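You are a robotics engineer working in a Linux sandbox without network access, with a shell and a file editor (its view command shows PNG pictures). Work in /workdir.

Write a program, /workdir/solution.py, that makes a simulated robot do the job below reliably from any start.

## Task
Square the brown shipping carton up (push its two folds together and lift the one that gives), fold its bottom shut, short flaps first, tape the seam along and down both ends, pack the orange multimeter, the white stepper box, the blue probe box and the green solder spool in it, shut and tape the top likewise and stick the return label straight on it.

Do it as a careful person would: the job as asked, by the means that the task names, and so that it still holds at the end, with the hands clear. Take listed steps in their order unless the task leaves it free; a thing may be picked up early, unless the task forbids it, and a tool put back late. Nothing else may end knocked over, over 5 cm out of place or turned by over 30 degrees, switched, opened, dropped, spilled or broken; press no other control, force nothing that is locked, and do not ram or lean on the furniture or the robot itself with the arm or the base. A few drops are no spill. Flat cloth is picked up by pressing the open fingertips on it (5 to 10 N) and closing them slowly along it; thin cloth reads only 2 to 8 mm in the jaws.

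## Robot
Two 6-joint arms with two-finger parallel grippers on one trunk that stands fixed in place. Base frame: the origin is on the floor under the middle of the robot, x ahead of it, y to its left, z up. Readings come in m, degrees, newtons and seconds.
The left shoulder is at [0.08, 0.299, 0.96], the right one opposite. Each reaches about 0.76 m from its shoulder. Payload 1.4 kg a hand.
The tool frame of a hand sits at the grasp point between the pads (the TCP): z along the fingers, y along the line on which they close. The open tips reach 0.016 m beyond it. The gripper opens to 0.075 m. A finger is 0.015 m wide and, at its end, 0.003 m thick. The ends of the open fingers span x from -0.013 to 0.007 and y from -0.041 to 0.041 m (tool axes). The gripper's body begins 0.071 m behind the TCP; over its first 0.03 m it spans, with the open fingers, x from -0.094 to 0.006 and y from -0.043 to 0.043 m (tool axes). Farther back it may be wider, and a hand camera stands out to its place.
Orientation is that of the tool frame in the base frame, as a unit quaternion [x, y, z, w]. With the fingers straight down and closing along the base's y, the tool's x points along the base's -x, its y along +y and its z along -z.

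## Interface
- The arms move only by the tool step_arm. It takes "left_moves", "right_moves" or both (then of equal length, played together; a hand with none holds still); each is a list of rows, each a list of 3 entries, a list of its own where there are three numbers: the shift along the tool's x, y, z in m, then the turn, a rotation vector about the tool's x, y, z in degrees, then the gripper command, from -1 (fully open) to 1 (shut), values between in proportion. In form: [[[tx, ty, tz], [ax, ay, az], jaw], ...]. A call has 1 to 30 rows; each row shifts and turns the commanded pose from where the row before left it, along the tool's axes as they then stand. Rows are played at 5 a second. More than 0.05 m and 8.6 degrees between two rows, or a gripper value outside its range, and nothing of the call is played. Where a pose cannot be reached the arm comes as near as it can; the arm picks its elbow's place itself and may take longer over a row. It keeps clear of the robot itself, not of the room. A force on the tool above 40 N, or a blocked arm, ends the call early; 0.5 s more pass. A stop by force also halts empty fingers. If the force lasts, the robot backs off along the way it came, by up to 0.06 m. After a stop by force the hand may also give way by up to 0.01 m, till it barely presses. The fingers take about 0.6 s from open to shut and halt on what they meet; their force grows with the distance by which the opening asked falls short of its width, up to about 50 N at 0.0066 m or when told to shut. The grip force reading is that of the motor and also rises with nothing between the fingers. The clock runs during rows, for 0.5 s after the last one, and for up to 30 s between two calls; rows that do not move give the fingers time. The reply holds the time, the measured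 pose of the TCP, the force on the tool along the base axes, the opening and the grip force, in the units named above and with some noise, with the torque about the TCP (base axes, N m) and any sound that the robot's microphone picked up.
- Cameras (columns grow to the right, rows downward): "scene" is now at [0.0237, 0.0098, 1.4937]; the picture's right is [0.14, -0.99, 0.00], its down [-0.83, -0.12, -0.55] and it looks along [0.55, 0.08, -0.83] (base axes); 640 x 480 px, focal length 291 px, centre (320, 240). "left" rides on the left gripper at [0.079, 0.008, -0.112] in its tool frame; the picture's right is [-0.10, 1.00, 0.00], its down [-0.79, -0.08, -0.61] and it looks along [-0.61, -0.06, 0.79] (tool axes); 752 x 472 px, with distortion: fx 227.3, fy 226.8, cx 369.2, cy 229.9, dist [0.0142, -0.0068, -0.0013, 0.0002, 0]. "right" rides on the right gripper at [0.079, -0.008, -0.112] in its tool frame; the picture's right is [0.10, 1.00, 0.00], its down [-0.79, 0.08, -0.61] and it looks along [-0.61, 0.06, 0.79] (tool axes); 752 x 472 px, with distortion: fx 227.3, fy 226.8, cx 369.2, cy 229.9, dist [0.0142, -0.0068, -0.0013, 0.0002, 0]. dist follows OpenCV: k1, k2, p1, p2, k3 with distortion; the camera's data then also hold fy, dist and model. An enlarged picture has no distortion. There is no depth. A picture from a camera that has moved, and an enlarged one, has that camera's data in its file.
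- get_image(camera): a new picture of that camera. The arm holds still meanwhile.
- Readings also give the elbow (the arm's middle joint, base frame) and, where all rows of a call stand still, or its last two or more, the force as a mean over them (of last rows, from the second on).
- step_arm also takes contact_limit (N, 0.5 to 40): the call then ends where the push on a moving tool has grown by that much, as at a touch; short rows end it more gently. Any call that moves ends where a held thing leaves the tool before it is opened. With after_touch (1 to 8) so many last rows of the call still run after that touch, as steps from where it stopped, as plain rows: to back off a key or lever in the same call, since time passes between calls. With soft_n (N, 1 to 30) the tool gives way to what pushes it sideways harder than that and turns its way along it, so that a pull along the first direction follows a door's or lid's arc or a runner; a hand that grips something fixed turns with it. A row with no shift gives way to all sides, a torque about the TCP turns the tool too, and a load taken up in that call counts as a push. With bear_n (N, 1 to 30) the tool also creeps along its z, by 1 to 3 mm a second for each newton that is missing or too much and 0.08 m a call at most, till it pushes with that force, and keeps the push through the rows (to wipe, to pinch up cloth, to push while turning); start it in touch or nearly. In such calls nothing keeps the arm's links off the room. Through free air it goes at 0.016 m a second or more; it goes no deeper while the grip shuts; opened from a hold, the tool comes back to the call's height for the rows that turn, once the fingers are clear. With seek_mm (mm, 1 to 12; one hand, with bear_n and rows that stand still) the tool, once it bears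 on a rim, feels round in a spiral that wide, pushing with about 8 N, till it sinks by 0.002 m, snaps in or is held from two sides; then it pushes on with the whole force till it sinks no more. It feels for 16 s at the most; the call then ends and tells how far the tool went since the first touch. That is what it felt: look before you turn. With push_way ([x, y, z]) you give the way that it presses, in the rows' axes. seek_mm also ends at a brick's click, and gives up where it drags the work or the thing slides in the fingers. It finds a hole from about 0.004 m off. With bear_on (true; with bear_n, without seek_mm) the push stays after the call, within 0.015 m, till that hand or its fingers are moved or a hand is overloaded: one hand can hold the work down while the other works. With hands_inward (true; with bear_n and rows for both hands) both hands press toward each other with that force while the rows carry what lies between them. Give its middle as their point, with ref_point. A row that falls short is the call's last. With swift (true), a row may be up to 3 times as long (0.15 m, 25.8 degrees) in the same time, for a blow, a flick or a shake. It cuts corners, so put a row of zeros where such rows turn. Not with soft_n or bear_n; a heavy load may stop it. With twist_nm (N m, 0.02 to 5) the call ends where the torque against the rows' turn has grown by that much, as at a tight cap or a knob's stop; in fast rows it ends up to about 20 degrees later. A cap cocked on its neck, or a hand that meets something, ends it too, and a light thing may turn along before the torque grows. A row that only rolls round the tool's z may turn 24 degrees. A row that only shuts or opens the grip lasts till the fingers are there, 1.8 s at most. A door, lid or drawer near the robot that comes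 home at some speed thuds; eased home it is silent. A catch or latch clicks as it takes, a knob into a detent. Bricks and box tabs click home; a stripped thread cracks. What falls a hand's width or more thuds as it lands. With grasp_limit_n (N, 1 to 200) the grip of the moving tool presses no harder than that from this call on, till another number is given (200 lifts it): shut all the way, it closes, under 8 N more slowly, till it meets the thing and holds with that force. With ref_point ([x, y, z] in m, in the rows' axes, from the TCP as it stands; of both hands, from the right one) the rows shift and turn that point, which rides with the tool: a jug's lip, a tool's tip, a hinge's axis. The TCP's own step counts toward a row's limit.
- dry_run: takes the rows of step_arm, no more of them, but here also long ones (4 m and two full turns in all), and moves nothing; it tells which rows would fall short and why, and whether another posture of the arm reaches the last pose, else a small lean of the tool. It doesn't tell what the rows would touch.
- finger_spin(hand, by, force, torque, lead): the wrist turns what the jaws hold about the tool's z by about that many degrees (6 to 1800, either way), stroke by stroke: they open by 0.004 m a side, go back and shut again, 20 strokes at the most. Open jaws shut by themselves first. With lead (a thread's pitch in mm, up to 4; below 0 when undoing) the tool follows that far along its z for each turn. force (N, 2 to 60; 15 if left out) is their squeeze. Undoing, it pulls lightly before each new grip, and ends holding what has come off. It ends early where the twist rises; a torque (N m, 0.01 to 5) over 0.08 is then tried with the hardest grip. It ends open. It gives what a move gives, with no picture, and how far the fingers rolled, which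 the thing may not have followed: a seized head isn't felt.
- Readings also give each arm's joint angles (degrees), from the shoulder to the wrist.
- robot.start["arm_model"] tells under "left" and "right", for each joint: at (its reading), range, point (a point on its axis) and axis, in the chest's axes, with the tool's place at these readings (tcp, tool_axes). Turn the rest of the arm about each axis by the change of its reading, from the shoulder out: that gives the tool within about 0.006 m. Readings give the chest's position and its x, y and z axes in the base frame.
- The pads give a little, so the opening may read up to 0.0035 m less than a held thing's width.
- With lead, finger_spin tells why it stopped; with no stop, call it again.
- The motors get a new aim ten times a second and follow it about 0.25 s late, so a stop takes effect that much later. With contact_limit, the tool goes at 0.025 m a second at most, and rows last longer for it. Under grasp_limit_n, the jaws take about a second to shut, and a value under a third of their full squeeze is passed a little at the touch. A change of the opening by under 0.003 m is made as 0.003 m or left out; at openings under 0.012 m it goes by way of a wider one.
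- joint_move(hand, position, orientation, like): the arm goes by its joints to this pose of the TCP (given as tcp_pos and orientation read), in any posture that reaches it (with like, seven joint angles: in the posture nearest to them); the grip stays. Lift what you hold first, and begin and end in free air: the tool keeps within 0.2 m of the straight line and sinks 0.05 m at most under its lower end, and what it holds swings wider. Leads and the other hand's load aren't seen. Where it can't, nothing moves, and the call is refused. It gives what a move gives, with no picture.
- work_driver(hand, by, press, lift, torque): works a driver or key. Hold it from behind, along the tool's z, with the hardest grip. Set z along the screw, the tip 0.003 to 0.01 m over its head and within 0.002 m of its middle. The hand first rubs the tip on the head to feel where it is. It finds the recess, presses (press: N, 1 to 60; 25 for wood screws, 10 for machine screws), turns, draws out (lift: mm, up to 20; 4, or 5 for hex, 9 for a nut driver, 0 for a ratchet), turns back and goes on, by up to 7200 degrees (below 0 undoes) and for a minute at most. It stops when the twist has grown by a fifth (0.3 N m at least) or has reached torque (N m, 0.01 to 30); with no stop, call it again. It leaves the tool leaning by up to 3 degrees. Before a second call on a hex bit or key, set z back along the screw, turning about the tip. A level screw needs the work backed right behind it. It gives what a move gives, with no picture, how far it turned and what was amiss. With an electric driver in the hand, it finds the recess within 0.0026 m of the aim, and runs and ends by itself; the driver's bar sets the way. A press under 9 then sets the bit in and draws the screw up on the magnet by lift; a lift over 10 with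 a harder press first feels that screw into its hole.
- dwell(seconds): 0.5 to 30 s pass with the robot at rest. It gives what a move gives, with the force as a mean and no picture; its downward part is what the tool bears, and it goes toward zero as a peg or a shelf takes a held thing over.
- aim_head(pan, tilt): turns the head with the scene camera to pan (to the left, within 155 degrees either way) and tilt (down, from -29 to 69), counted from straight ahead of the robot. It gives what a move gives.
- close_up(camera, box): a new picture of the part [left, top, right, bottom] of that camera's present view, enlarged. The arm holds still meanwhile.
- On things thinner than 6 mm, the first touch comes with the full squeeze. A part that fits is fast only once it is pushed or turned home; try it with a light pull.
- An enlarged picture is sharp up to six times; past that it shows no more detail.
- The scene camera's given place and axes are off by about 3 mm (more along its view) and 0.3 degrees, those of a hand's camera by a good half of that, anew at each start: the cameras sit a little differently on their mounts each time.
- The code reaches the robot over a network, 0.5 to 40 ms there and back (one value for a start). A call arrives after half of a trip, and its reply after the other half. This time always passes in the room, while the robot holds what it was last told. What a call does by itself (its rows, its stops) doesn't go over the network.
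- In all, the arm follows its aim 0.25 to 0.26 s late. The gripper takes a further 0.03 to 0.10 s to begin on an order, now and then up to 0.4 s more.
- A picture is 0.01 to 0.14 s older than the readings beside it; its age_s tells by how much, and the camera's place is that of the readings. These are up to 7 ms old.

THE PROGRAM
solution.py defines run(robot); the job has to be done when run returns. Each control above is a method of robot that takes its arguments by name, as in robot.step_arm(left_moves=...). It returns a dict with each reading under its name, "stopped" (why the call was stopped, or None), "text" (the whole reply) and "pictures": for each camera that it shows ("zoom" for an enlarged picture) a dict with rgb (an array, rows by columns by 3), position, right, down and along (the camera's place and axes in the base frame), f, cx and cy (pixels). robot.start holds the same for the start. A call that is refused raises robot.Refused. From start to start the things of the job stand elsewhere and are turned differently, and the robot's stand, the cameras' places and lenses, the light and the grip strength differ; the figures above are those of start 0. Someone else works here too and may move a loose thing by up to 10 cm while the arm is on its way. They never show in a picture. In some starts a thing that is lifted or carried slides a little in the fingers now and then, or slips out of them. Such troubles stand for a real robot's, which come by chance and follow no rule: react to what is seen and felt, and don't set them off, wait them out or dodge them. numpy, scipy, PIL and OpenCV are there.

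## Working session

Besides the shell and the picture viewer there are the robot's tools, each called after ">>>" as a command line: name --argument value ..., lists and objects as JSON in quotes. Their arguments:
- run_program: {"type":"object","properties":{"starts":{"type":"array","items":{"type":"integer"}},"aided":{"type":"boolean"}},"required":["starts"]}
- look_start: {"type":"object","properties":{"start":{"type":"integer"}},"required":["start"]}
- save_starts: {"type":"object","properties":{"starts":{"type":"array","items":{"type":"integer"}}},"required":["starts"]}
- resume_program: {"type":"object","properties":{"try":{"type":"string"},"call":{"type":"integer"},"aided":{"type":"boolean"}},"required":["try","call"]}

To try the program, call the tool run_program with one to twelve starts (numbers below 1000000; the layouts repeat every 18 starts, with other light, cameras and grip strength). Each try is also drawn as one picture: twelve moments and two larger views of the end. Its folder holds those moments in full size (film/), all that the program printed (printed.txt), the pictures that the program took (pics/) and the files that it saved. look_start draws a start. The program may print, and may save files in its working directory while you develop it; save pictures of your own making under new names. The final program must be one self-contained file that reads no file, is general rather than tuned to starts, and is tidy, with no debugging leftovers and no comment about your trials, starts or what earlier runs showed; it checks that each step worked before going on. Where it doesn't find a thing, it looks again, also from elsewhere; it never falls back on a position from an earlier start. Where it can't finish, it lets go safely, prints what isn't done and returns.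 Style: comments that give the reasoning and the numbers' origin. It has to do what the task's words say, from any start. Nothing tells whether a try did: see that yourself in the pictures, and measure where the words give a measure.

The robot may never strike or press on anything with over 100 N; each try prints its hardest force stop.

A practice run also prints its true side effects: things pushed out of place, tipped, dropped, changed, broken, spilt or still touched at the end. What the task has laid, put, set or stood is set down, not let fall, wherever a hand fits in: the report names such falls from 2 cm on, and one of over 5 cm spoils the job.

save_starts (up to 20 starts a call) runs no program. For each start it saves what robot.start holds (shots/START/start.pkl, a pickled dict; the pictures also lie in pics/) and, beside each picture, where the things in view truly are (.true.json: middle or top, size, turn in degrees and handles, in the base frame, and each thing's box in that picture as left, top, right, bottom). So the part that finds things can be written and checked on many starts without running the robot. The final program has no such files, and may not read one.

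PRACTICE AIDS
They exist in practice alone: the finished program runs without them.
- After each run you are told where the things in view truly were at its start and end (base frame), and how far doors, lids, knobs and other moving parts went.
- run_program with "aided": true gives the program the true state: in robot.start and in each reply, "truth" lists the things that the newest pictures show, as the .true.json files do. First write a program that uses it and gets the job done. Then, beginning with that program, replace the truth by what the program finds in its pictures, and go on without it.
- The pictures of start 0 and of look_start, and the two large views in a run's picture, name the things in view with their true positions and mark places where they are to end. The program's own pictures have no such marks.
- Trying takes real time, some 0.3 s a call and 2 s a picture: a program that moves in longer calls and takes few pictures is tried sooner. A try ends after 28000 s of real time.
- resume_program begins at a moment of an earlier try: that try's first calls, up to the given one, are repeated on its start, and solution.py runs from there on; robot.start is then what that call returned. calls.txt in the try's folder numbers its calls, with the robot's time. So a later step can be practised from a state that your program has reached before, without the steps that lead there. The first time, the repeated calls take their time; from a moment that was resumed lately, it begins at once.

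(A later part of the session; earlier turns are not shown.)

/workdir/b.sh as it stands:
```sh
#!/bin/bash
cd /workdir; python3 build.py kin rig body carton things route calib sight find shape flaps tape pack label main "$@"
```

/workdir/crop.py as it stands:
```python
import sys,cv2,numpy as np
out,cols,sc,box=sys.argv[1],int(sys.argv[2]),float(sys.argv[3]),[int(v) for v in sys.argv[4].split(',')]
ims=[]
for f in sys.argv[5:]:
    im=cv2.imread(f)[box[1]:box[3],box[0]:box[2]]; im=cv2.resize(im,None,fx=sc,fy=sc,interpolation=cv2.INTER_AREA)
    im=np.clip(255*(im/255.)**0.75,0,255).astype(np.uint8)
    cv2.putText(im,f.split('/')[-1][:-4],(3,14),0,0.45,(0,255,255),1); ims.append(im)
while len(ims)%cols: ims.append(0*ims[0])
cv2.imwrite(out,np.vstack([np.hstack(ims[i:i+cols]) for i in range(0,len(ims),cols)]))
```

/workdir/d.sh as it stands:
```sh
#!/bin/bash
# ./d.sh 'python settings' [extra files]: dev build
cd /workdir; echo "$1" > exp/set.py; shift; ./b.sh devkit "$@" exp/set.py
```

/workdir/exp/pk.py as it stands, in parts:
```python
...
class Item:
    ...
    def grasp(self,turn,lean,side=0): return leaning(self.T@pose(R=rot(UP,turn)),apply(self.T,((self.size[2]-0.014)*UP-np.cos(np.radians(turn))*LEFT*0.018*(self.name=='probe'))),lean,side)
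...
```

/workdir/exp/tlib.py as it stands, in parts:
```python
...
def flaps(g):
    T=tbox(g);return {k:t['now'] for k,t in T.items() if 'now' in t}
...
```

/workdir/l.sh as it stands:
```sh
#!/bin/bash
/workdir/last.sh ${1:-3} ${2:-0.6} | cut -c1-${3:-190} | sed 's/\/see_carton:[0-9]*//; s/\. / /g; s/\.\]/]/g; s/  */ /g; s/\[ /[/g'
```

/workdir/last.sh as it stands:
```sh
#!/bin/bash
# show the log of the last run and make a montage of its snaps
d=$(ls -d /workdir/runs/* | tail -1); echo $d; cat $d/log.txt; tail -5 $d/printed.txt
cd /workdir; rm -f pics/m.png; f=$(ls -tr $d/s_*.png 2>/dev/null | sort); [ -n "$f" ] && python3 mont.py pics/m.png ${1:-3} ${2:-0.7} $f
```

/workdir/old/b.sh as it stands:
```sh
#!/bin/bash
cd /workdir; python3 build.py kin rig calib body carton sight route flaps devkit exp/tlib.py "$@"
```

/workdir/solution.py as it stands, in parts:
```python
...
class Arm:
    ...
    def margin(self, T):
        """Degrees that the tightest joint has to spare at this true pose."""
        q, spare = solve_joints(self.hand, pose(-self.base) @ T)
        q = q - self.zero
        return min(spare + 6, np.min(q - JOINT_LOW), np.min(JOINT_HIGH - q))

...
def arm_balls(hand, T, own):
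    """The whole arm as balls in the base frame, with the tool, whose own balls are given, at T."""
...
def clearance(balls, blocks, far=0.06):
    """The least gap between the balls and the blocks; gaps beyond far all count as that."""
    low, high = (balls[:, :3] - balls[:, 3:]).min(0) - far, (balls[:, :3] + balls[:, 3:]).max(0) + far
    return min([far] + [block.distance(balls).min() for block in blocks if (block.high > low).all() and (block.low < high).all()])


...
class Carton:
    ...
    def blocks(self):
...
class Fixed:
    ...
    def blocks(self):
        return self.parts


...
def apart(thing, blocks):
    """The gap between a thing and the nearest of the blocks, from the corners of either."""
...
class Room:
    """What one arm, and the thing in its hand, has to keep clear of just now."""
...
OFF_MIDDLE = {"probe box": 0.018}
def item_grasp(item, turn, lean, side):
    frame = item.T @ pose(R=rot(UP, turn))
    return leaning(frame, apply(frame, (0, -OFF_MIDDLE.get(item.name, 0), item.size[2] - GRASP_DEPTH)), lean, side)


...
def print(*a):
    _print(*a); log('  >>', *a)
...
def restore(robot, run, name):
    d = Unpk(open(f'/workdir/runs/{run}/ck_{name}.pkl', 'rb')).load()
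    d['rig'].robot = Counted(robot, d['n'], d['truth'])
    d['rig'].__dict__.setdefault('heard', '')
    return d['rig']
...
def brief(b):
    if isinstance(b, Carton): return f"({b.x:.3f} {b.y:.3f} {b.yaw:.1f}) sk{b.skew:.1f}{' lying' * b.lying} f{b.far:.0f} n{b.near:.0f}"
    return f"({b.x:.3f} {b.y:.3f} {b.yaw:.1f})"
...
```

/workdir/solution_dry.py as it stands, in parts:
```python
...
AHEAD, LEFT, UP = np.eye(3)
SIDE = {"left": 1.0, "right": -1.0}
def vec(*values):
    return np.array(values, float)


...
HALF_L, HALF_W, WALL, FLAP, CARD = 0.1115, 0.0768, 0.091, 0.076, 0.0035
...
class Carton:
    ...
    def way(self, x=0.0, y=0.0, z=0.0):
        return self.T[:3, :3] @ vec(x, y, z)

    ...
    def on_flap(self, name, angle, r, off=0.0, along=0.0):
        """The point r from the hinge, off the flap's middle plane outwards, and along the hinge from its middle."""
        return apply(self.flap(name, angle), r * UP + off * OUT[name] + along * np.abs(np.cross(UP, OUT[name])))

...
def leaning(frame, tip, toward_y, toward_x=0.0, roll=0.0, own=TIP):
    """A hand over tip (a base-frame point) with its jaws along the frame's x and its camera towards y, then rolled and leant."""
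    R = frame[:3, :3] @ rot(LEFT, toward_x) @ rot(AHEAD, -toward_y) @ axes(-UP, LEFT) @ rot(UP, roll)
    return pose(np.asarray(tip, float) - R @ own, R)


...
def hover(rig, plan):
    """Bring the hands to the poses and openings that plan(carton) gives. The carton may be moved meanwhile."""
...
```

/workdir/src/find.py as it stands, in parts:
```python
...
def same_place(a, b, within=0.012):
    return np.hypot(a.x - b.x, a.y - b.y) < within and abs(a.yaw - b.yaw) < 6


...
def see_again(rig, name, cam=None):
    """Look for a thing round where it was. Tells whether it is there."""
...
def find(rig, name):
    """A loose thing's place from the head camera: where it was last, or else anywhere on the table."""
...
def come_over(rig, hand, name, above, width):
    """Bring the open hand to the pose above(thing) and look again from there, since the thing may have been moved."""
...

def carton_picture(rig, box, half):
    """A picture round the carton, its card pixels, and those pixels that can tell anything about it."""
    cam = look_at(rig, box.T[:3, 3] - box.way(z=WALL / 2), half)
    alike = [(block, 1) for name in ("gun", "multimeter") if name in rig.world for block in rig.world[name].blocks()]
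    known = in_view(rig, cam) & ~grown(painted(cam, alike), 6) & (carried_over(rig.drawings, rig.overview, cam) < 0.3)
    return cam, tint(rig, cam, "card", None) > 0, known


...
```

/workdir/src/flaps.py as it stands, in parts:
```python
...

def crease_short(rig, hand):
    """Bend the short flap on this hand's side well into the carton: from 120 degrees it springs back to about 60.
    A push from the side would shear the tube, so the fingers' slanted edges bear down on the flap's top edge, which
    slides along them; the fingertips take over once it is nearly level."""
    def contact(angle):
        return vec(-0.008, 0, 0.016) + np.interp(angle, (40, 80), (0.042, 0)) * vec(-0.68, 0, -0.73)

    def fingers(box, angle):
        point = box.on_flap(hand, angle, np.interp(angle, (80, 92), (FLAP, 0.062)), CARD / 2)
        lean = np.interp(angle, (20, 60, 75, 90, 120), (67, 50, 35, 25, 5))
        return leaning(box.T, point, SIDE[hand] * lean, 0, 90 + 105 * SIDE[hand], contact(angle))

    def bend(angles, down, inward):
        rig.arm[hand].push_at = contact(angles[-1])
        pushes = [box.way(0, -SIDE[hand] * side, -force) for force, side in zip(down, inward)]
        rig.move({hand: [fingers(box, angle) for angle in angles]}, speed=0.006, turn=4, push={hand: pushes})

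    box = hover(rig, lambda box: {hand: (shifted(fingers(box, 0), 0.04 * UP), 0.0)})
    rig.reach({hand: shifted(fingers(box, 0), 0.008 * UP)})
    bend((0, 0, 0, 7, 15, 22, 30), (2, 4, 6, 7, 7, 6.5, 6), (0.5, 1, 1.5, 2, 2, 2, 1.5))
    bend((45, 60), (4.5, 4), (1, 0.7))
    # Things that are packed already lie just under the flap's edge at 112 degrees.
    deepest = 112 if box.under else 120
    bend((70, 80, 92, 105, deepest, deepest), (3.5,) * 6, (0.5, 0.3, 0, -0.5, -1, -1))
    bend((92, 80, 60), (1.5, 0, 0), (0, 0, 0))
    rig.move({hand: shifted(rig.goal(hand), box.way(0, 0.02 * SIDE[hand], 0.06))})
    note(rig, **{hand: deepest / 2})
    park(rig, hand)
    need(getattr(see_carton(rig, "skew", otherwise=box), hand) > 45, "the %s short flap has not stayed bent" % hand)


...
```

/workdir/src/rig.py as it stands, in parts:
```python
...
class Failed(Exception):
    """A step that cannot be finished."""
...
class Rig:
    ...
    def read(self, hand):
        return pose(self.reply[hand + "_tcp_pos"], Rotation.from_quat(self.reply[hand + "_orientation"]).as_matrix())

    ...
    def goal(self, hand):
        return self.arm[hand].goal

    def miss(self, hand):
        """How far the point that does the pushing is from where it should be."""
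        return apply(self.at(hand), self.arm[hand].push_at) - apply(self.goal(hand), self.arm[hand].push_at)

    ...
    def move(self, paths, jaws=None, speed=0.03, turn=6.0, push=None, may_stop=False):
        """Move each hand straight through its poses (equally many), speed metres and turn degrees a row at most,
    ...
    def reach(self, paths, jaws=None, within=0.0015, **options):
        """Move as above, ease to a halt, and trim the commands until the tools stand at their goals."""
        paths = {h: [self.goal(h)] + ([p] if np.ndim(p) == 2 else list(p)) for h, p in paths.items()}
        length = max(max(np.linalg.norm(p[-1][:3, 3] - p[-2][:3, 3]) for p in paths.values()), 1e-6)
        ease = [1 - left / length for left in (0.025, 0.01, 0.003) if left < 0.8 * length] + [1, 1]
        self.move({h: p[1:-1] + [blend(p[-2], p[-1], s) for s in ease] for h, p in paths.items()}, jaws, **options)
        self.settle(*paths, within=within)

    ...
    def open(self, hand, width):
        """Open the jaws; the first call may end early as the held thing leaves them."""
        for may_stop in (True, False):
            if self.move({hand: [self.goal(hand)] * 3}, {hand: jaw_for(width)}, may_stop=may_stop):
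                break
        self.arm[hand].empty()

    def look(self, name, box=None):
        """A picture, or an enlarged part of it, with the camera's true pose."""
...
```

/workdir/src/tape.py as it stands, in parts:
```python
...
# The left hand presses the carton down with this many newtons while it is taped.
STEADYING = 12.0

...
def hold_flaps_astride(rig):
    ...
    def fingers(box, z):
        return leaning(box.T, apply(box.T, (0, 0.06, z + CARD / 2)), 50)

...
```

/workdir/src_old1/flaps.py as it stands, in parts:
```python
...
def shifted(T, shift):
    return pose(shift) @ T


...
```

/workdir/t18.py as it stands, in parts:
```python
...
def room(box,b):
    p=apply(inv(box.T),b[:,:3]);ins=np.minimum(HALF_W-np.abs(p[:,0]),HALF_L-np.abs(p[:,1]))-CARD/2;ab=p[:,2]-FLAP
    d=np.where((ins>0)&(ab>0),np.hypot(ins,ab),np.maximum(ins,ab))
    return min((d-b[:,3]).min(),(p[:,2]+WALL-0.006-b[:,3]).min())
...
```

>>> resume_program --try "110_start22" --call 203 --aided true

```text
start 22: the program ran to its end; ended at 438 s after 57 calls; force stops 0; side effects: pc carton left bottom is still touched; pc carton back bottom is still touched; pc carton right bottom is still touched; picture: runs/113_start22/film.png
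truly, at the start (base frame, m): brown shipping carton middle [0.468, 0.128, 0.742], turned -78.0 degrees; orange multimeter middle [0.406, 0.39, 0.755], turned 167.0 degrees; brown shipping carton inside top [0.43, 0.12, 0.818], turned -78.0 degrees; white stepper box middle [0.376, 0.506, 0.759], turned -147.0 degrees; blue probe box middle [0.531, 0.438, 0.752], turned -86.0 degrees; green solder spool middle [0.371, -0.354, 0.754], turned -171.0 degrees; return label middle [0.637, 0.428, 0.815], turned -111.0 degrees; brown shipping carton back bottom flap middle [0.417, -0.036, 0.751], turned to 0.0 degrees (shut 90.0, open 0.0); brown shipping carton front bottom flap middle [0.386, 0.111, 0.742], turned to 0.0 degrees (shut 90.0, open 0.0); brown shipping carton left bottom flap middle [0.383, 0.146, 0.748], turned to 0.0 degrees (shut 90.0, open 0.0); brown shipping carton back wall middle [0.499, -0.018, 0.751], turned to 178.0 degrees (shut 90.0, open 0.0); brown shipping carton left wall middle [0.461, 0.163, 0.748], turned to 2.0 degrees (shut 90.0, open 0.0); white sleeve middle [0.399, 0.636, 0.762], turned 90.0 degrees; white sleeve middle [0.399, 0.662, 0.762], turned 90.0 degrees; white sleeve middle [0.399, 0.688, 0.762], turned 90.0 degrees; white sleeve middle [0.399, 0.714, 0.762], turned 90.0 degrees
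truly, at the end (base frame, m): brown shipping carton middle [0.364, -0.041, 0.861], turned -80.0 degrees; orange multimeter middle [0.406, 0.39, 0.755], turned 167.0 degrees; white stepper box middle [0.376, 0.506, 0.759], turned -147.0 degrees; blue probe box middle [0.531, 0.438, 0.752], turned -86.0 degrees; green solder spool middle [0.371, -0.354, 0.754], turned -171.0 degrees; return label middle [0.637, 0.428, 0.815], turned -111.0 degrees; brown shipping carton left bottom flap middle [0.426, 0.041, 0.91], turned to 80.3 degrees (shut 90.0, open 0.0); brown shipping carton front bottom flap middle [0.363, -0.041, 0.945], turned to -1.3 degrees (shut 90.0, open 0.0); brown shipping carton back bottom flap middle [0.515, -0.022, 0.945], turned to 1.1 degrees (shut 90.0, open 0.0); brown shipping carton left wall middle [0.422, 0.079, 0.861], turned to 87.6 degrees (shut 90.0, open 0.0); brown shipping carton right bottom flap middle [0.454, -0.105, 0.912], turned to 76.5 degrees (shut 90.0, open 0.0); brown shipping carton back wall middle [0.516, -0.022, 0.861], turned to 92.4 degrees (shut 90.0, open 0.0); brown shipping carton right wall middle [0.458, -0.142, 0.861], turned to 87.6 degrees (shut 90.0, open 0.0); brown shipping carton front top flap middle [0.363, -0.041, 0.778], turned to -1.4 degrees (shut 90.0, open 0.0); brown shipping carton left top flap middle [0.421, 0.079, 0.781], turned to -0.0 degrees (shut 90.0, open 0.0); brown shipping carton back top flap middle [0.513, -0.022, 0.778], turned to 3.9 degrees (shut 90.0, open 0.0)
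truly, parts that move: brown shipping carton back bottom flap turns from 90 (shut) to 0 (open) degrees: 0 at the start, -1.4 to 1.8 on the way, 1.1 at the end; brown shipping carton front bottom flap turns from 90 (shut) to 0 (open) degrees: 0 at the start, -4 to 0.8 on the way, -1.3 at the end; brown shipping carton left bottom flap turns from 90 (shut) to 0 (open) degrees: 0 at the start, 0 to 92.7 on the way, 80.3 at the end; brown shipping carton back wall turns from 90 (shut) to 0 (open) degrees: 178 at the start, 92 to 178 on the way, 92.4 at the end; brown shipping carton left wall turns from 90 (shut) to 0 (open) degrees: 2 at the start, 2 to 88 on the way, 87.6 at the end; brown shipping carton right bottom flap turns from 90 (shut) to 0 (open) degrees: -0 at the start, -0 to 97.1 on the way, 76.5 at the end; brown shipping carton left top flap turns from 90 (shut) to 0 (open) degrees: 0 at the start, 0 to 0 on the way, -0 at the end; brown shipping carton right wall turns from 90 (shut) to 0 (open) degrees: 81.6 at the start, 81.1 to 88 on the way, 87.6 at the end
mishap: the short flaps have not gone down
```

```bash
cd /workdir && ./l.sh 4 0.5 150
```

```text
/workdir/runs/113_start22
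== 4 fold the bottom's short flaps [call 203 t 331]
 bend:1583 [213] [0.363, 0.015, 0.861] y-90 t90 LB=30 LW=81 l: tip[0.424 0.079 0.967] miss[-4 0 -2] F[0 2 0]
 bend:1583 [215] [0.365, 0.012, 0.861] y-90 t90 fB=-4 LB=44 LW=82 l: tip[0.421 0.042 0.957] miss[-4 -8 14] F[-8 0 6]
 bend:1583 [217] [0.364, 0.064, 0.861] y-96 t90 LB=93 LW=88 l: tip[0.419 0.061 0.869] miss[-6 1 -5] F[-7 4 0]
 bend:1583 [219] [0.364, 0.072, 0.861] y-95 t90 LB=64 LW=87 l: tip[0.425 0.053 0.941] miss[1 3 -2] F[7 -1 0]
 see 222 crease_short:1596 (0.433 0.003 -0.6) sk-7.8 f0 n0 -> (0.431 0.058 -5.5) sk-2.2 f0 n0 | [0.364, 0.071, 0.861] y-95 t90 
 bend:1583 [230] [0.365, 0.077, 0.861] y-95 t90 LB=50 LW=86 RB=27 r: tip[0.422 -0.017 0.968] miss[-4 -0 -2] F[-7 -4 5]
 bend:1583 [232] [0.366, 0.078, 0.862] y-95 t90 LB=50 LW=86 RB=43 r: tip[0.423 0.019 0.958] miss[-6 7 16] F[6 6 6]
 bend:1583 [234] [0.372, 0.025, 0.861] y-100 t90 LB=50 LW=87 RB=97 r: tip[0.423 -0.002 0.868] miss[-5 -3 -5] F[-10 -6 -0]
 bend:1583 [236] [0.369, 0.019, 0.861] y-100 t90 LB=50 LW=87 RB=64 r: tip[0.428 0.008 0.94 ] miss[-2 -4 -3] F[8 3 -0]
 see 239 crease_short:1596 (0.431 0.058 -5.5) sk-2.2 f0 n0 -> (0.437 0.001 -9.9) sk-2.3 f0 n0 | [0.369, 0.02, 0.861] y-100 t90 
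 >> mishap: the short flaps have not gone down
 at mishap [257] l: p[0.491 0.071 0.95 ] miss[2.1 5.7 0.6] F[4 2 2] w0.0027 r: p[0.397 -0.004 0.932] miss[0.5 -7.9 15.5] F[-2 -7 18] w0.0
 [0.364, -0.041, 0.861] y-80 t90 LB=80 LW=88 RB=76 
mishap: the short flaps have not gone down
```

```bash
cd /workdir && python3 - <<'E'
p='src/flaps.py'; s=open(p).read()
old=s[s.index("def crease_short"):s.index("    rig.move({hand: shifted(rig.goal(hand), box.way(0, 0.02 * SIDE[hand], 0.06))})")]
new='''def crease_short(rig, hand):
    """Bend the short flap on this hand's side well into the carton; it springs back by half. A push from the side
    would shear the tube, so the fingers' slanted edges bear down on the flap's top edge and roll on it."""
    contact = vec(-0.021, 0, 0.002)

    def fingers(box, angle):
        lean = np.interp(angle, (20, 60, 90, 128), (62, 47, 27, 0))
        return leaning(box.T, box.on_flap(hand, angle, FLAP, CARD / 2), SIDE[hand] * lean, 0, 90 + 105 * SIDE[hand], contact)

    def bend(angles, down, inward):
        pushes = [box.way(0, -SIDE[hand] * side, -force) for force, side in zip(down, inward)]
        rig.move({hand: [fingers(box, angle) for angle in angles]}, speed=0.006, turn=4, push={hand: pushes})

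    box = hover(rig, lambda box: {hand: (shifted(fingers(box, 0), 0.04 * UP), 0.0)})
    rig.arm[hand].push_at = contact
    rig.reach({hand: shifted(fingers(box, 0), 0.008 * UP)})
    bend((0, 0, 0, 7, 15, 22, 30), (2, 4, 6, 7, 7, 6.5, 6), (0.5, 1, 1.5, 2, 2, 2, 1.5))
    bend((45, 60, 75, 90), (5, 4.5, 4, 4), (1, 0.7, 0.3, 0))
    # In the packed carton the fingertips would meet the things from 115 degrees on.
    deepest = 113 if box.under else 128
    bend((102, deepest, deepest), (4, 4, 4), (-0.3, -0.7, -0.7))
    bend((100, 80, 60), (1.5, 0, 0), (0, 0, 0))
'''
s=s.replace(old,new); open(p,'w').write(s)
E
./d.sh 'FROM, UNTIL, TRIES, VERBOSE, SNAPS = ("110_start22","4"), 6, 1, False, True; trace_lag("draw_strip", "astride", "beside"); film("bend", half=0.17)'
```

```text
(no output)
```

>>> resume_program --try "110_start22" --call 203 --aided true

```text
start 22: the program ran to its end; ended at 682 s after 161 calls; force stops 0; side effects: none; picture: runs/114_start22/film.png
truly, at the start (base frame, m): brown shipping carton middle [0.468, 0.128, 0.742], turned -78.0 degrees; orange multimeter middle [0.406, 0.39, 0.755], turned 167.0 degrees; brown shipping carton inside top [0.43, 0.12, 0.818], turned -78.0 degrees; white stepper box middle [0.376, 0.506, 0.759], turned -147.0 degrees; blue probe box middle [0.531, 0.438, 0.752], turned -86.0 degrees; green solder spool middle [0.371, -0.354, 0.754], turned -171.0 degrees; return label middle [0.637, 0.428, 0.815], turned -111.0 degrees; brown shipping carton back bottom flap middle [0.417, -0.036, 0.751], turned to 0.0 degrees (shut 90.0, open 0.0); brown shipping carton front bottom flap middle [0.386, 0.111, 0.742], turned to 0.0 degrees (shut 90.0, open 0.0); brown shipping carton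 left bottom flap middle [0.383, 0.146, 0.748], turned to 0.0 degrees (shut 90.0, open 0.0); brown shipping carton back wall middle [0.499, -0.018, 0.751], turned to 178.0 degrees (shut 90.0, open 0.0); brown shipping carton left wall middle [0.461, 0.163, 0.748], turned to 2.0 degrees (shut 90.0, open 0.0); white sleeve middle [0.399, 0.636, 0.762], turned 90.0 degrees; white sleeve middle [0.399, 0.662, 0.762], turned 90.0 degrees; white sleeve middle [0.399, 0.688, 0.762], turned 90.0 degrees; white sleeve middle [0.399, 0.714, 0.762], turned 90.0 degrees
truly, at the end (base frame, m): brown shipping carton middle [0.399, -0.076, 0.861], turned -35.0 degrees; orange multimeter middle [0.406, 0.39, 0.755], turned 167.0 degrees; brown shipping carton inside top [0.443, -0.013, 0.901], turned -35.0 degrees; white stepper box middle [0.376, 0.506, 0.759], turned -147.0 degrees; blue probe box middle [0.531, 0.438, 0.752], turned -86.0 degrees; green solder spool middle [0.371, -0.354, 0.754], turned -171.0 degrees; return label middle [0.637, 0.428, 0.815], turned -111.0 degrees; white sleeve middle [0.399, 0.636, 0.762], turned 90.0 degrees; digit tube middle [0.457, -0.561, 0.778], turned -65.0 degrees; digit tube middle [0.457, -0.515, 0.778], turned -104.0 degrees; white sleeve middle [0.399, 0.662, 0.762], turned 90.0 degrees; digit tube middle [0.457, -0.469, 0.778], turned -82.0 degrees; white sleeve middle [0.399, 0.688, 0.762], turned 90.0 degrees; white sleeve middle [0.399, 0.714, 0.762], turned 90.0 degrees; ball castor middle [0.444, 0.675, 0.765], turned -90.0 degrees; digit tube middle [0.509, -0.561, 0.778], turned -118.0 degrees
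truly, parts that move: brown shipping carton back bottom flap turns from 90 (shut) to 0 (open) degrees: 0 at the start, 0 to 90.3 on the way, 90.3 at the end; brown shipping carton front bottom flap turns from 90 (shut) to 0 (open) degrees: 0 at the start, -11.8 to 90.3 on the way, 90.3 at the end; brown shipping carton left bottom flap turns from 90 (shut) to 0 (open) degrees: 0 at the start, 0 to 128.8 on the way, 90 at the end; brown shipping carton back wall turns from 90 (shut) to 0 (open) degrees: 178 at the start, 92.2 to 178 on the way, 92.6 at the end; brown shipping carton left wall turns from 90 (shut) to 0 (open) degrees: 2 at the start, 2 to 87.8 on the way, 87.4 at the end; brown shipping carton right bottom flap turns from 90 (shut) to 0 (open) degrees: -0 at the start, -0 to 129.9 on the way, 90 at the end; brown shipping carton left top flap turns from 90 (shut) to 0 (open) degrees: 0 at the start, 0 to 0 on the way, 0 at the end; brown shipping carton right wall turns from 90 (shut) to 0 (open) degrees: 81.6 at the start, 81.2 to 87.8 on the way, 87.4 at the end
```

```bash
cd /workdir && ./l.sh 4 0.5 150
```

```text
/workdir/runs/114_start22
== 4 fold the bottom's short flaps [call 203 t 331]
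 bend:1579 [213] [0.364, 0.016, 0.861] y-90 t90 LB=30 LW=81 l: tip[0.425 0.079 0.966] miss[-3 1 -3] F[4 4 3]
 bend:1579 [215] [0.361, 0.004, 0.861] y-91 t90 LB=87 LW=87 l: tip[0.423 0.035 0.905] miss[0 -4 0] F[-6 2 2]
 bend:1579 [217] [0.36, 0.006, 0.861] y-91 t90 LB=129 LW=87 l: tip[0.421 0.054 0.854] miss[-4 -0 -4] F[-8 6 0]
 bend:1579 [219] [0.358, 0.015, 0.861] y-91 t90 LB=68 LW=87 l: tip[0.425 0.052 0.941] miss[1 2 -2] F[8 -3 -0]
 bend:1579 [227] [0.358, 0.015, 0.861] y-91 t90 LB=68 LW=87 RB=31 r: tip[0.427 -0.067 0.966] miss[-1 0 -4] F[-7 -2 4]
 bend:1579 [229] [0.358, 0.015, 0.861] y-91 t90 LB=68 LW=87 RB=92 r: tip[0.429 -0.029 0.901] miss[-2 -1 -4] F[-8 -4 2]
 bend:1579 [231] [0.358, 0.015, 0.861] y-91 t90 LB=68 RB=130 r: tip[0.426 -0.046 0.853] miss[-3 -3 -4] F[-8 -6 2]
 bend:1579 [233] [0.358, 0.011, 0.861] y-91 t90 LB=68 LW=87 RB=68 r: tip[0.429 -0.04 0.941] miss[-1 -2 -2] F[8 2 -1]
 (0.437 -0.038 11.6) sk-2.5 f33 n0 | [0.369, -0.049, 0.861] y-78 t90 
== 5 crease the bottom's long flaps [call 264 t 460]
 (0.445 -0.031 54.9) sk-2.5 f53 n44 | [0.406, -0.09, 0.861] y-35 t90 
== 6 tape the bottom [call 302 t 536]
 1797 [315] l: lag[0 1 1 -1 1 1] 11mm 1d
 1797 [316] l: lag[-0 -2 1 -1 -1 1] 9mm 2d
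 1797 [317] l: lag[-0 -2 1 -1 -1 1] 8mm 2d
 1797 [318] l: lag[-0 2 1 1 -0 1] 26mm 4d
 1797 [319] l: lag[-0 3 2 6 -0 0] 63mm 11d
 1797 [320] l: lag[-0 4 3 9 -0 -0] 90mm 16d
 1797 [321] l: lag[-0 5 4 12 -0 -0] 111mm 21d
 1800 [323] r: lag[-0 1 -3 -5 -2 0] 32mm 7d
 1840 [324] r: lag[1 -4 -0 -6 0 1] 56mm 9d
 1840 [325] r: lag[1 -4 -0 -5 0 -1] 53mm 10d
 1840 [326] r: lag[1 -0 -3 -2 0 -1] 31mm 6d
 1804 [327] r: lag[2 -4 0 1 -6 6] 56mm 9d l: lag[-0 4 3 10 -0 -0] 96mm 18d
 1805 [328] r: lag[2 -4 -2 2 -6 6] 65mm 9d l: lag[-0 4 3 11 -0 0] 97mm 18d
 1809 [329] r: lag[1 -4 -0 -5 -0 -0] 55mm 9d l: lag[-0 4 4 13 -0 -0] 112mm 22d
 1811 [330] r: lag[1 -3 -1 -5 0 0] 53mm 9d l: lag[-0 4 4 13 -0 -0] 112mm 22d
 1812 [331] r: lag[1 -0 2 2 2 -2] 20mm 3d l: lag[-0 4 4 13 -1 0] 112mm 22d
 1814 [332] r: lag[1 -0 2 3 1 -1] 26mm 5d l: lag[-0 4 4 13 -1 0] 112mm 22d
 1777 [333] l: lag[0 -1 -1 1 -0 0] 16mm 2d
 1777 [334] l: lag[0 -1 0 3 1 1] 14mm 3d
 1815 [335] l: lag[-0 1 -1 2 -2 -1] 4mm 3d
 1815 [336] l: lag[-0 1 1 -1 -1 -1] 12mm 1d
 1815 [337] l: lag[0 1 0 1 -1 0] 15mm 4d
 1815 [338] l: lag[0 1 -1 2 -1 -1] 4mm 1d
 1815 [339] l: lag[-0 -2 -1 1 -1 -1] 17mm 2d
 1815 [340] l: lag[-0 5 3 1 8 -3] 71mm 11d
 1816 [342] r: lag[1 2 1 5 -1 3] 50mm 9d l: lag[-0 5 3 1 9 -3] 70mm 11d
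 1817 [343] r: lag[1 2 2 4 -1 3] 51mm 8d l: lag[-0 5 3 1 9 -3] 70mm 11d
 1818 [344] r: lag[1 -1 -3 -2 0 -1] 41mm 6d l: lag[-0 5 3 1 9 -3] 70mm 11d
 1821 [345] r: lag[1 0 -0 -5 2 -3] 16mm 4d l: lag[-0 5 3 2 9 -3] 70mm 11d
 1822 [346] r: lag[-3 -3 1 -0 7 -10] 53mm 12d l: lag[-0 5 3 5 8 -3] 77mm 14d
 1823 [347] r: lag[-3 0 1 -1 7 -9] 45mm 14d l: lag[-0 5 3 5 8 -3] 77mm 14d
 1824 [348] r: lag[1 -2 -2 -2 2 -2] 36mm 5d l: lag[-0 5 3 2 9 -3] 70mm 11d
 1827 [349] r: lag[-0 -3 -3 -3 -1 0] 60mm 9d l: lag[-0 5 3 2 9 -3] 70mm 12d
 NOTE 350 draw_strip:1828/roll:1794 heard: snap
 1828 [350] r: lag[-0 0 -4 -2 -1 0] 37mm 6d l: lag[0 5 3 2 9 -3] 70mm 12d
 1829 [351] l: lag[-0 -1 -1 1 0 -1] 15mm 2d
 1829 [352] l: lag[-0 -1 -1 2 0 -0] 12mm 0d
 (0.439 -0.017 55.2) sk-2.5 f90 n90 | [0.399, -0.076, 0.861] y-35 t90 
== end [call 364 t 682]
```

```bash
cd /workdir && sed -i 's/^STEADYING = 12.0/STEADYING = 11.0/; s/return leaning(box.T, apply(box.T, (0, 0.06, z + CARD \/ 2)), 50)/return leaning(box.T, apply(box.T, (0, 0.06, z + CARD \/ 2)), 46)/' src/tape.py && sed -n 481,492p runs/110_start20/calls.txt | tr '\n' '|'; cd runs/110_start20; ls pics/*.png | tail -8 | tr '\n' ' '; python3 /workdir/crop.py /workdir/pics/m.png 3 0.6 0,0,640,470 $(ls pics/*.png | tail -6)
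```

```text
481 898.9 s close_up|482 899.0 s close_up|483 899.5 s close_up|484 900.0 s close_up|485 900.1 s close_up|486 905.7 s step_arm|487 906.8 s step_arm|488 906.8 s get_image|489 909.1 s step_arm|490 911.2 s step_arm|491 911.2 s close_up|492 911.2 s get_image|pics/530_zoom.png pics/531_zoom.png pics/532_zoom.png pics/533_zoom.png pics/534_zoom.png pics/537_left.png pics/541_zoom.png pics/542_left.png 
```

View /workdir/pics/m.png

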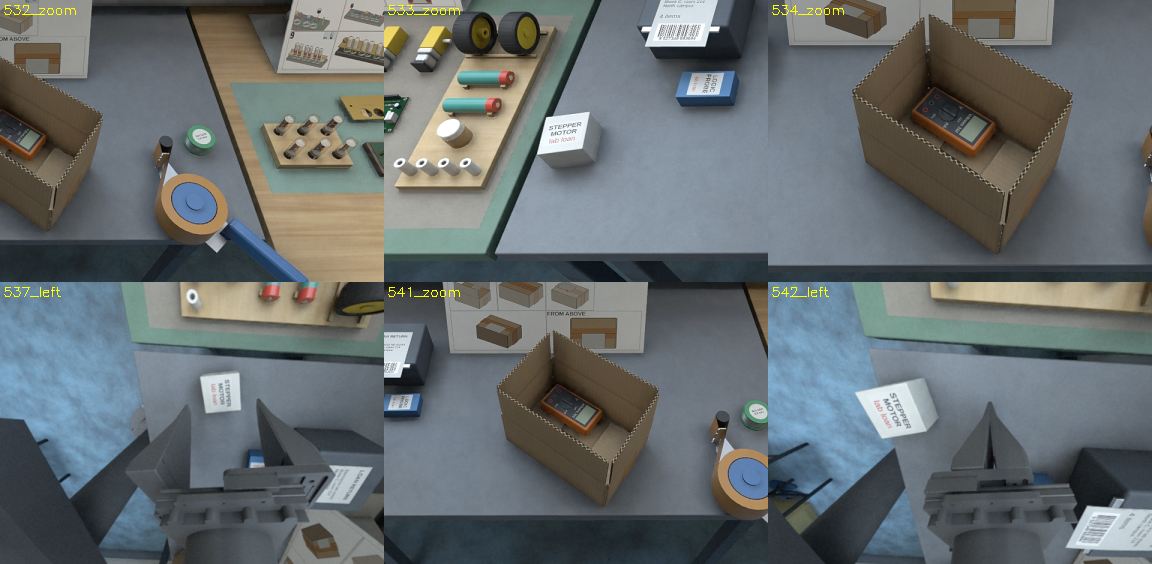

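```bash
cd /workdir && cat dry.sh; cat fake.py | head -80; python3 - <<'E'
import sys; sys.argv=['x']
E
python3 crop.py pics/m.png 2 0.9 0,0,640,480 $(ls runs/110_start19/pics/*.png | tail -4 | sed -n '1p;3p')
```

```text
#!/bin/bash
cd /workdir; OUT=solution_dry.py ./b.sh && OMP_NUM_THREADS=1 OPENBLAS_NUM_THREADS=1 python3 fake.py "$@"
"""dry run of the whole job on true layouts: python3 fake.py [starts]"""
import sys,time,traceback
from tf1 import true,Still,data,NAMES,np
exec(open('/workdir/solution_dry.py').read(),G:={'__name__':'dry'})
globals().update({k:v for k,v in G.items() if not k.startswith('__')})
import tf1
def conv(t):
    k=type(t).__name__;return G[k](**t.__dict__)
class Fake(Rig):
    quick=False;lim=4
    def __init__(s):
        s.arm={h:Arm(h,parked(h)) for h in HANDS};s.world={};s.gun_home=None;s.w=dict.fromkeys(HANDS,0.075);s.notes={};s.step='';s.offset=np.zeros(3)
    def at(s,h): return s.goal(h)
    def width(s,h): return s.w[h]
    def miss(s,h): return np.zeros(3)
    def settle(s,*a,**k): pass
    def rec(s,key,v,lim):
        if v<lim:
            f=[x.name+str(x.lineno) for x in traceback.extract_stack() if x.filename=='<string>' and x.name not in('reach','press','open','attempt','<lambda>')]
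            k=(s.step,'/'.join(f[-2:]),key);s.notes[k]=min(v,s.notes.get(k,99))
    def move(s,paths,jaws=None,speed=0.03,turn=6.0,push=None,may_stop=False):
        paths={h:[p] if np.ndim(p)==2 else list(p) for h,p in paths.items()}
        for h,j in (jaws or {}).items():
            if j!=s.arm[h].jaw: s.arm[h].jaw=j;s.w[h]=(1-j)*0.0375
        free=any(x.name in('travel','let_go','lift_off') for x in traceback.extract_stack())
        fine,_=s.subdivide({h:[s.goal(h)]+paths[h] for h in paths},0.03,10)
        for i in range(len(next(iter(fine.values())))):
            for h in fine: s.arm[h].goal=s.arm[h].eased(fine[h][i])
            for h in fine:
                T=s.goal(h);m=s.arm[h].margin(fine[h][i]);q=s.arm[h].joints_for(fine[h][i]);j=1+np.argmin(np.minimum(q-JOINT_LOW,JOINT_HIGH-q))
                if not free: s.rec(h[0]+f' J{j}'+('!' if not s.is_free(h) or push and h in push and np.any(push[h]) else ''),m,s.lim if not s.is_free(h) or push else -5)
                if s.quick: continue
                r=Room(s,h);b=arm_balls(h,T,r.own)
                s.rec(h[0]+' arm',1000*(cdist(b[:,:3],r.second[:,:3])-b[:,3:]-r.second[:,3]).min(),4)
                for name,th in s.world.items():
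                    if name not in('carton','table',getattr(s,'target',None)): s.rec(h[0]+' '+name,1000*clearance(b,th.blocks()),3)
        for h in paths:
            if push and h in push: s.arm[h].push=np.reshape(push[h],(-1,3))[-1].astype(float)
        return True
    def shut(s,h):
        s.arm[h].jaw=SHUT;t=getattr(s,'target',None);s.w[h]=ITEMS[t][0] if t in ITEMS else 0.022 if t=='gun' else 0.0 if t=='feeder' else 0.0025;return s.w[h]
def see_carton(rig,*loose,otherwise=None):
    box=rig.world['carton'];rig.target=None
    for name,th in rig.world.items():
        if name not in('carton','table'): rig.rec('carton-'+name,1000*apart(box,th.blocks()),4)
    rig.rec('carton edge',1000*(box.x-rig.table_edge),70)
    return box
def come_over(rig,hand,name,above,width):
    rig.target=None;th=rig.world[name];travel(rig,hand,above(th),jaw_for(width));rig.target=name;return th
_slide=G['slide']
def slide(rig,hand,place):
    box=rig.world['carton']
    for sh in (0.25,0.5,0.75):
        for name,th in rig.world.items():
            if name not in('carton','table'): rig.rec('slide-'+name,1000*apart(between(box,place,sh),th.blocks()),4)
    return _slide(rig,hand,place)
G.update(see_carton=see_carton,carton_moved=lambda rig:False,find=lambda rig,n:rig.world[n],come_over=come_over,slide=slide,look_round=lambda rig:None,
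         see_held_label=lambda rig,*a:np.eye(4),see_held_gun=lambda rig:rig.arm['right'].grasp,label_turn=lambda rig:0.0,tape_seen=lambda rig:True,print=lambda *a:None,in_carton=lambda *a:True)
def setup(n):
    D=data(n);st=Still(D);tf1.survey_table(st);g=Fake();T=D['truth']
    g.overview=G['Camera'].__new__(G['Camera']);g.overview.__dict__.update(D['overview'].__dict__);survey_table(g)
    g.table_edge=round(g.table_edge/0.05)*0.05-0.004
    for name in NAMES:
        t=true(T,name)
        if t is None: t=tf1.spot(st,D['tiles'][1],'leaflet',tf1.Leaflet(0.5,0.02,0),0.27,lambda x,y:tf1.on_table(st,x,y,0.25),15)[0]
        if name=='gun': t.x+=0.004;t.y+=0.003
        t.x-=0.004;g.world[name]=conv(t)
    f=T['brown shipping carton'];c=vec(*f['centre'])+rot(UP,f['yaw']+90)@vec(0,-0.0768,0)
    g.world['carton']=Carton(c[0]-0.004,c[1],f['yaw']+90,-88,lying=True);choose_place(g);return g
def dry(n,only=None):
    g=setup(n);t0=time.time();out=[]
    for name,step in job():
        g.step=name
        try: step(g)
        except Failed as e:
            out.append(f'  FAILED {name}: {e}');break
    by={}
    for (a,b,c),v in g.notes.items(): by.setdefault(a,[]).append(f'{b}:{c}={v:.0f}')
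    return f'{n} edge {g.table_edge:.2f} {time.time()-t0:.0f}s\n'+'\n'.join([f'  {a}: '+', '.join(v) for a,v in by.items()]+out)
if __name__=='__main__':
```

View /workdir/pics/m.png

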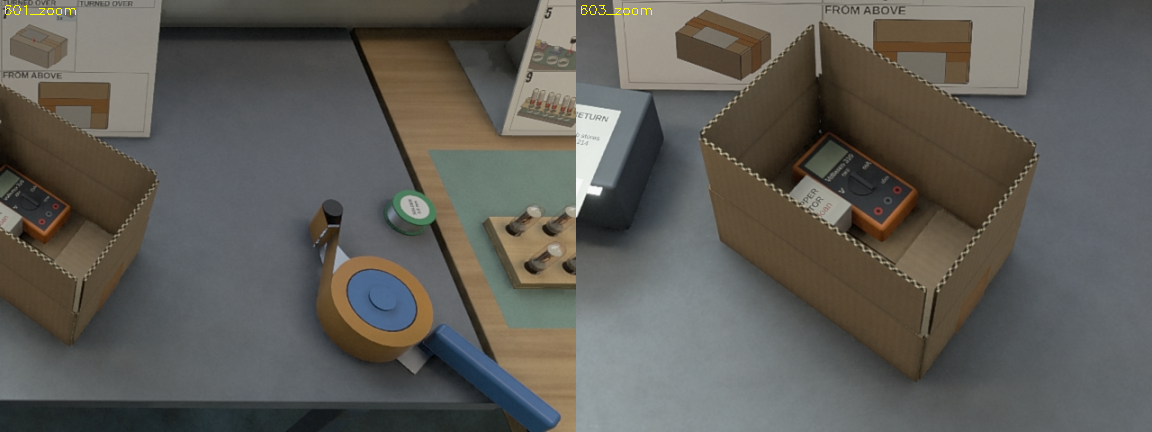

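```bash
cd /workdir && ./d.sh '' && cat > tq2.py <<'E'
from solution import *
import sys
class R: start={}; Refused=Exception
rig=restore(R(),'110_start19','11')
it=rig.world['probe box'];print(brief(it),brief(rig.world['feeder']),rig.table_sides, apart(it,rig.world['feeder'].blocks()))
for turn in (0,180):
  for off in (0.018,0,-0.018):
    OFF_MIDDLE['probe box']=off;out=[]
    for lean,side in product((-14,0,20,35),(0,-15,15)):
        T=item_grasp(it,turn,lean,side);room=Room(rig,'left',0.06,('probe box','table'))
        m=min(rig.arm['left'].margin(P) for P in (T,shifted(T,0.05*UP)))
        b=arm_balls('left',T,room.own);g=[(1000*clearance(b,th.blocks()),n[0]) for n,th in rig.world.items() if n not in('probe box','table')]
        if m>-10: out.append(f"{lean},{side}:m{m:.0f} {min(g)[1]}{min(g)[0]:.0f}")
    print(turn,off,' | '.join(out))
E
python3 tq2.py
```

```text
(0.477 0.379 45.6) (0.490 0.258 -10.6) [np.float64(-0.534), np.float64(0.43199999999999994)] 0.01994516262390167
0 0.018 -14,0:m14 f-27 | -14,-15:m34 f-37 | 0,0:m32 f-17 | 0,-15:m52 f-25 | 0,15:m7 f-7 | 20,0:m52 f-6 | 20,-15:m61 f-10 | 20,15:m29 f7 | 35,0:m57 b-15 | 35,-15:m52 b-15 | 35,15:m44 b-20
0 0 -14,0:m18 f-24 | -14,-15:m37 f-36 | 0,0:m34 f-11 | 0,-15:m54 f-20 | 0,15:m11 f1 | 20,0:m53 f2 | 20,-15:m58 f-2 | 20,15:m30 b9 | 35,0:m57 b-15 | 35,-15:m50 b-15 | 35,15:m43 b-20
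0 -0.018 -14,0:m22 f-22 | -14,-15:m41 f-33 | -14,15:m-3 f-10 | 0,0:m36 f-6 | 0,-15:m56 f-13 | 0,15:m13 f6 | 20,0:m53 b13 | 20,-15:m56 f5 | 20,15:m30 b-1 | 35,0:m56 b-15 | 35,-15:m48 b-15 | 35,15:m42 b-20
180 0.018 -14,0:m6 b-22 | -14,-15:m9 b-35 | -14,15:m5 b-12 | 0,0:m1 b-5 | 0,-15:m4 b-20 | 0,15:m-2 b6 | 20,0:m-9 b13 | 20,-15:m-3 b-2
180 0 -14,0:m4 b-20 | -14,-15:m6 b-33 | -14,15:m2 b-8 | 0,0:m-1 b-1 | 0,-15:m2 b-16 | 0,15:m-4 b12 | 20,-15:m-5 b4
180 -0.018 -14,0:m1 b-18 | -14,-15:m4 b-26 | -14,15:m-0 b-6 | 0,0:m-4 b3 | 0,-15:m0 b-12 | 0,15:m-7 f7 | 20,-15:m-6 f4
```

```bash
cd /workdir && python3 - <<'E'
p='src/find.py'; s=open(p).read()
s=s.replace('''def carton_picture(rig, box, half):''','''def go_down_on(rig, hand, name, grasp, width):
    """Bring the open hand down to grasp(thing). A last look tells whether the thing is still between the jaws."""
    for _ in range(3):
        thing = come_over(rig, hand, name, lambda thing: shifted(grasp(thing), 0.06 * UP), width)
        T = shifted(rig.goal(hand), -0.06 * UP)
        rig.move({hand: shifted(T, 0.02 * UP)}, speed=0.015)
        if rig.miss(hand)[2] < 0.012:
            rig.reach({hand: T}, speed=0.015)
            if not see_again(rig, name, rig.look(hand)) or same_place(thing, rig.world[name]):
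                return thing, T
        rig.move({hand: shifted(T, 0.06 * UP)})
    raise Failed("the %s does not stay in its place" % name)


def carton_picture(rig, box, half):''')
open(p,'w').write(s)
E
sed -n '/^def come_over/,/^def go_down_on/p' src/find.py | head -3; python3 crop.py pics/m.png 2 0.9 0,0,640,470 runs/108_start0/s_0824_label.png runs/108_start0/s_0762_gun_hand.png
```

```text
def come_over(rig, hand, name, above, width):
    """Bring the open hand to the pose above(thing) and look again from there, since the thing may have been moved."""
    rig.arm[hand].push_at, unseen = TIP, None
```

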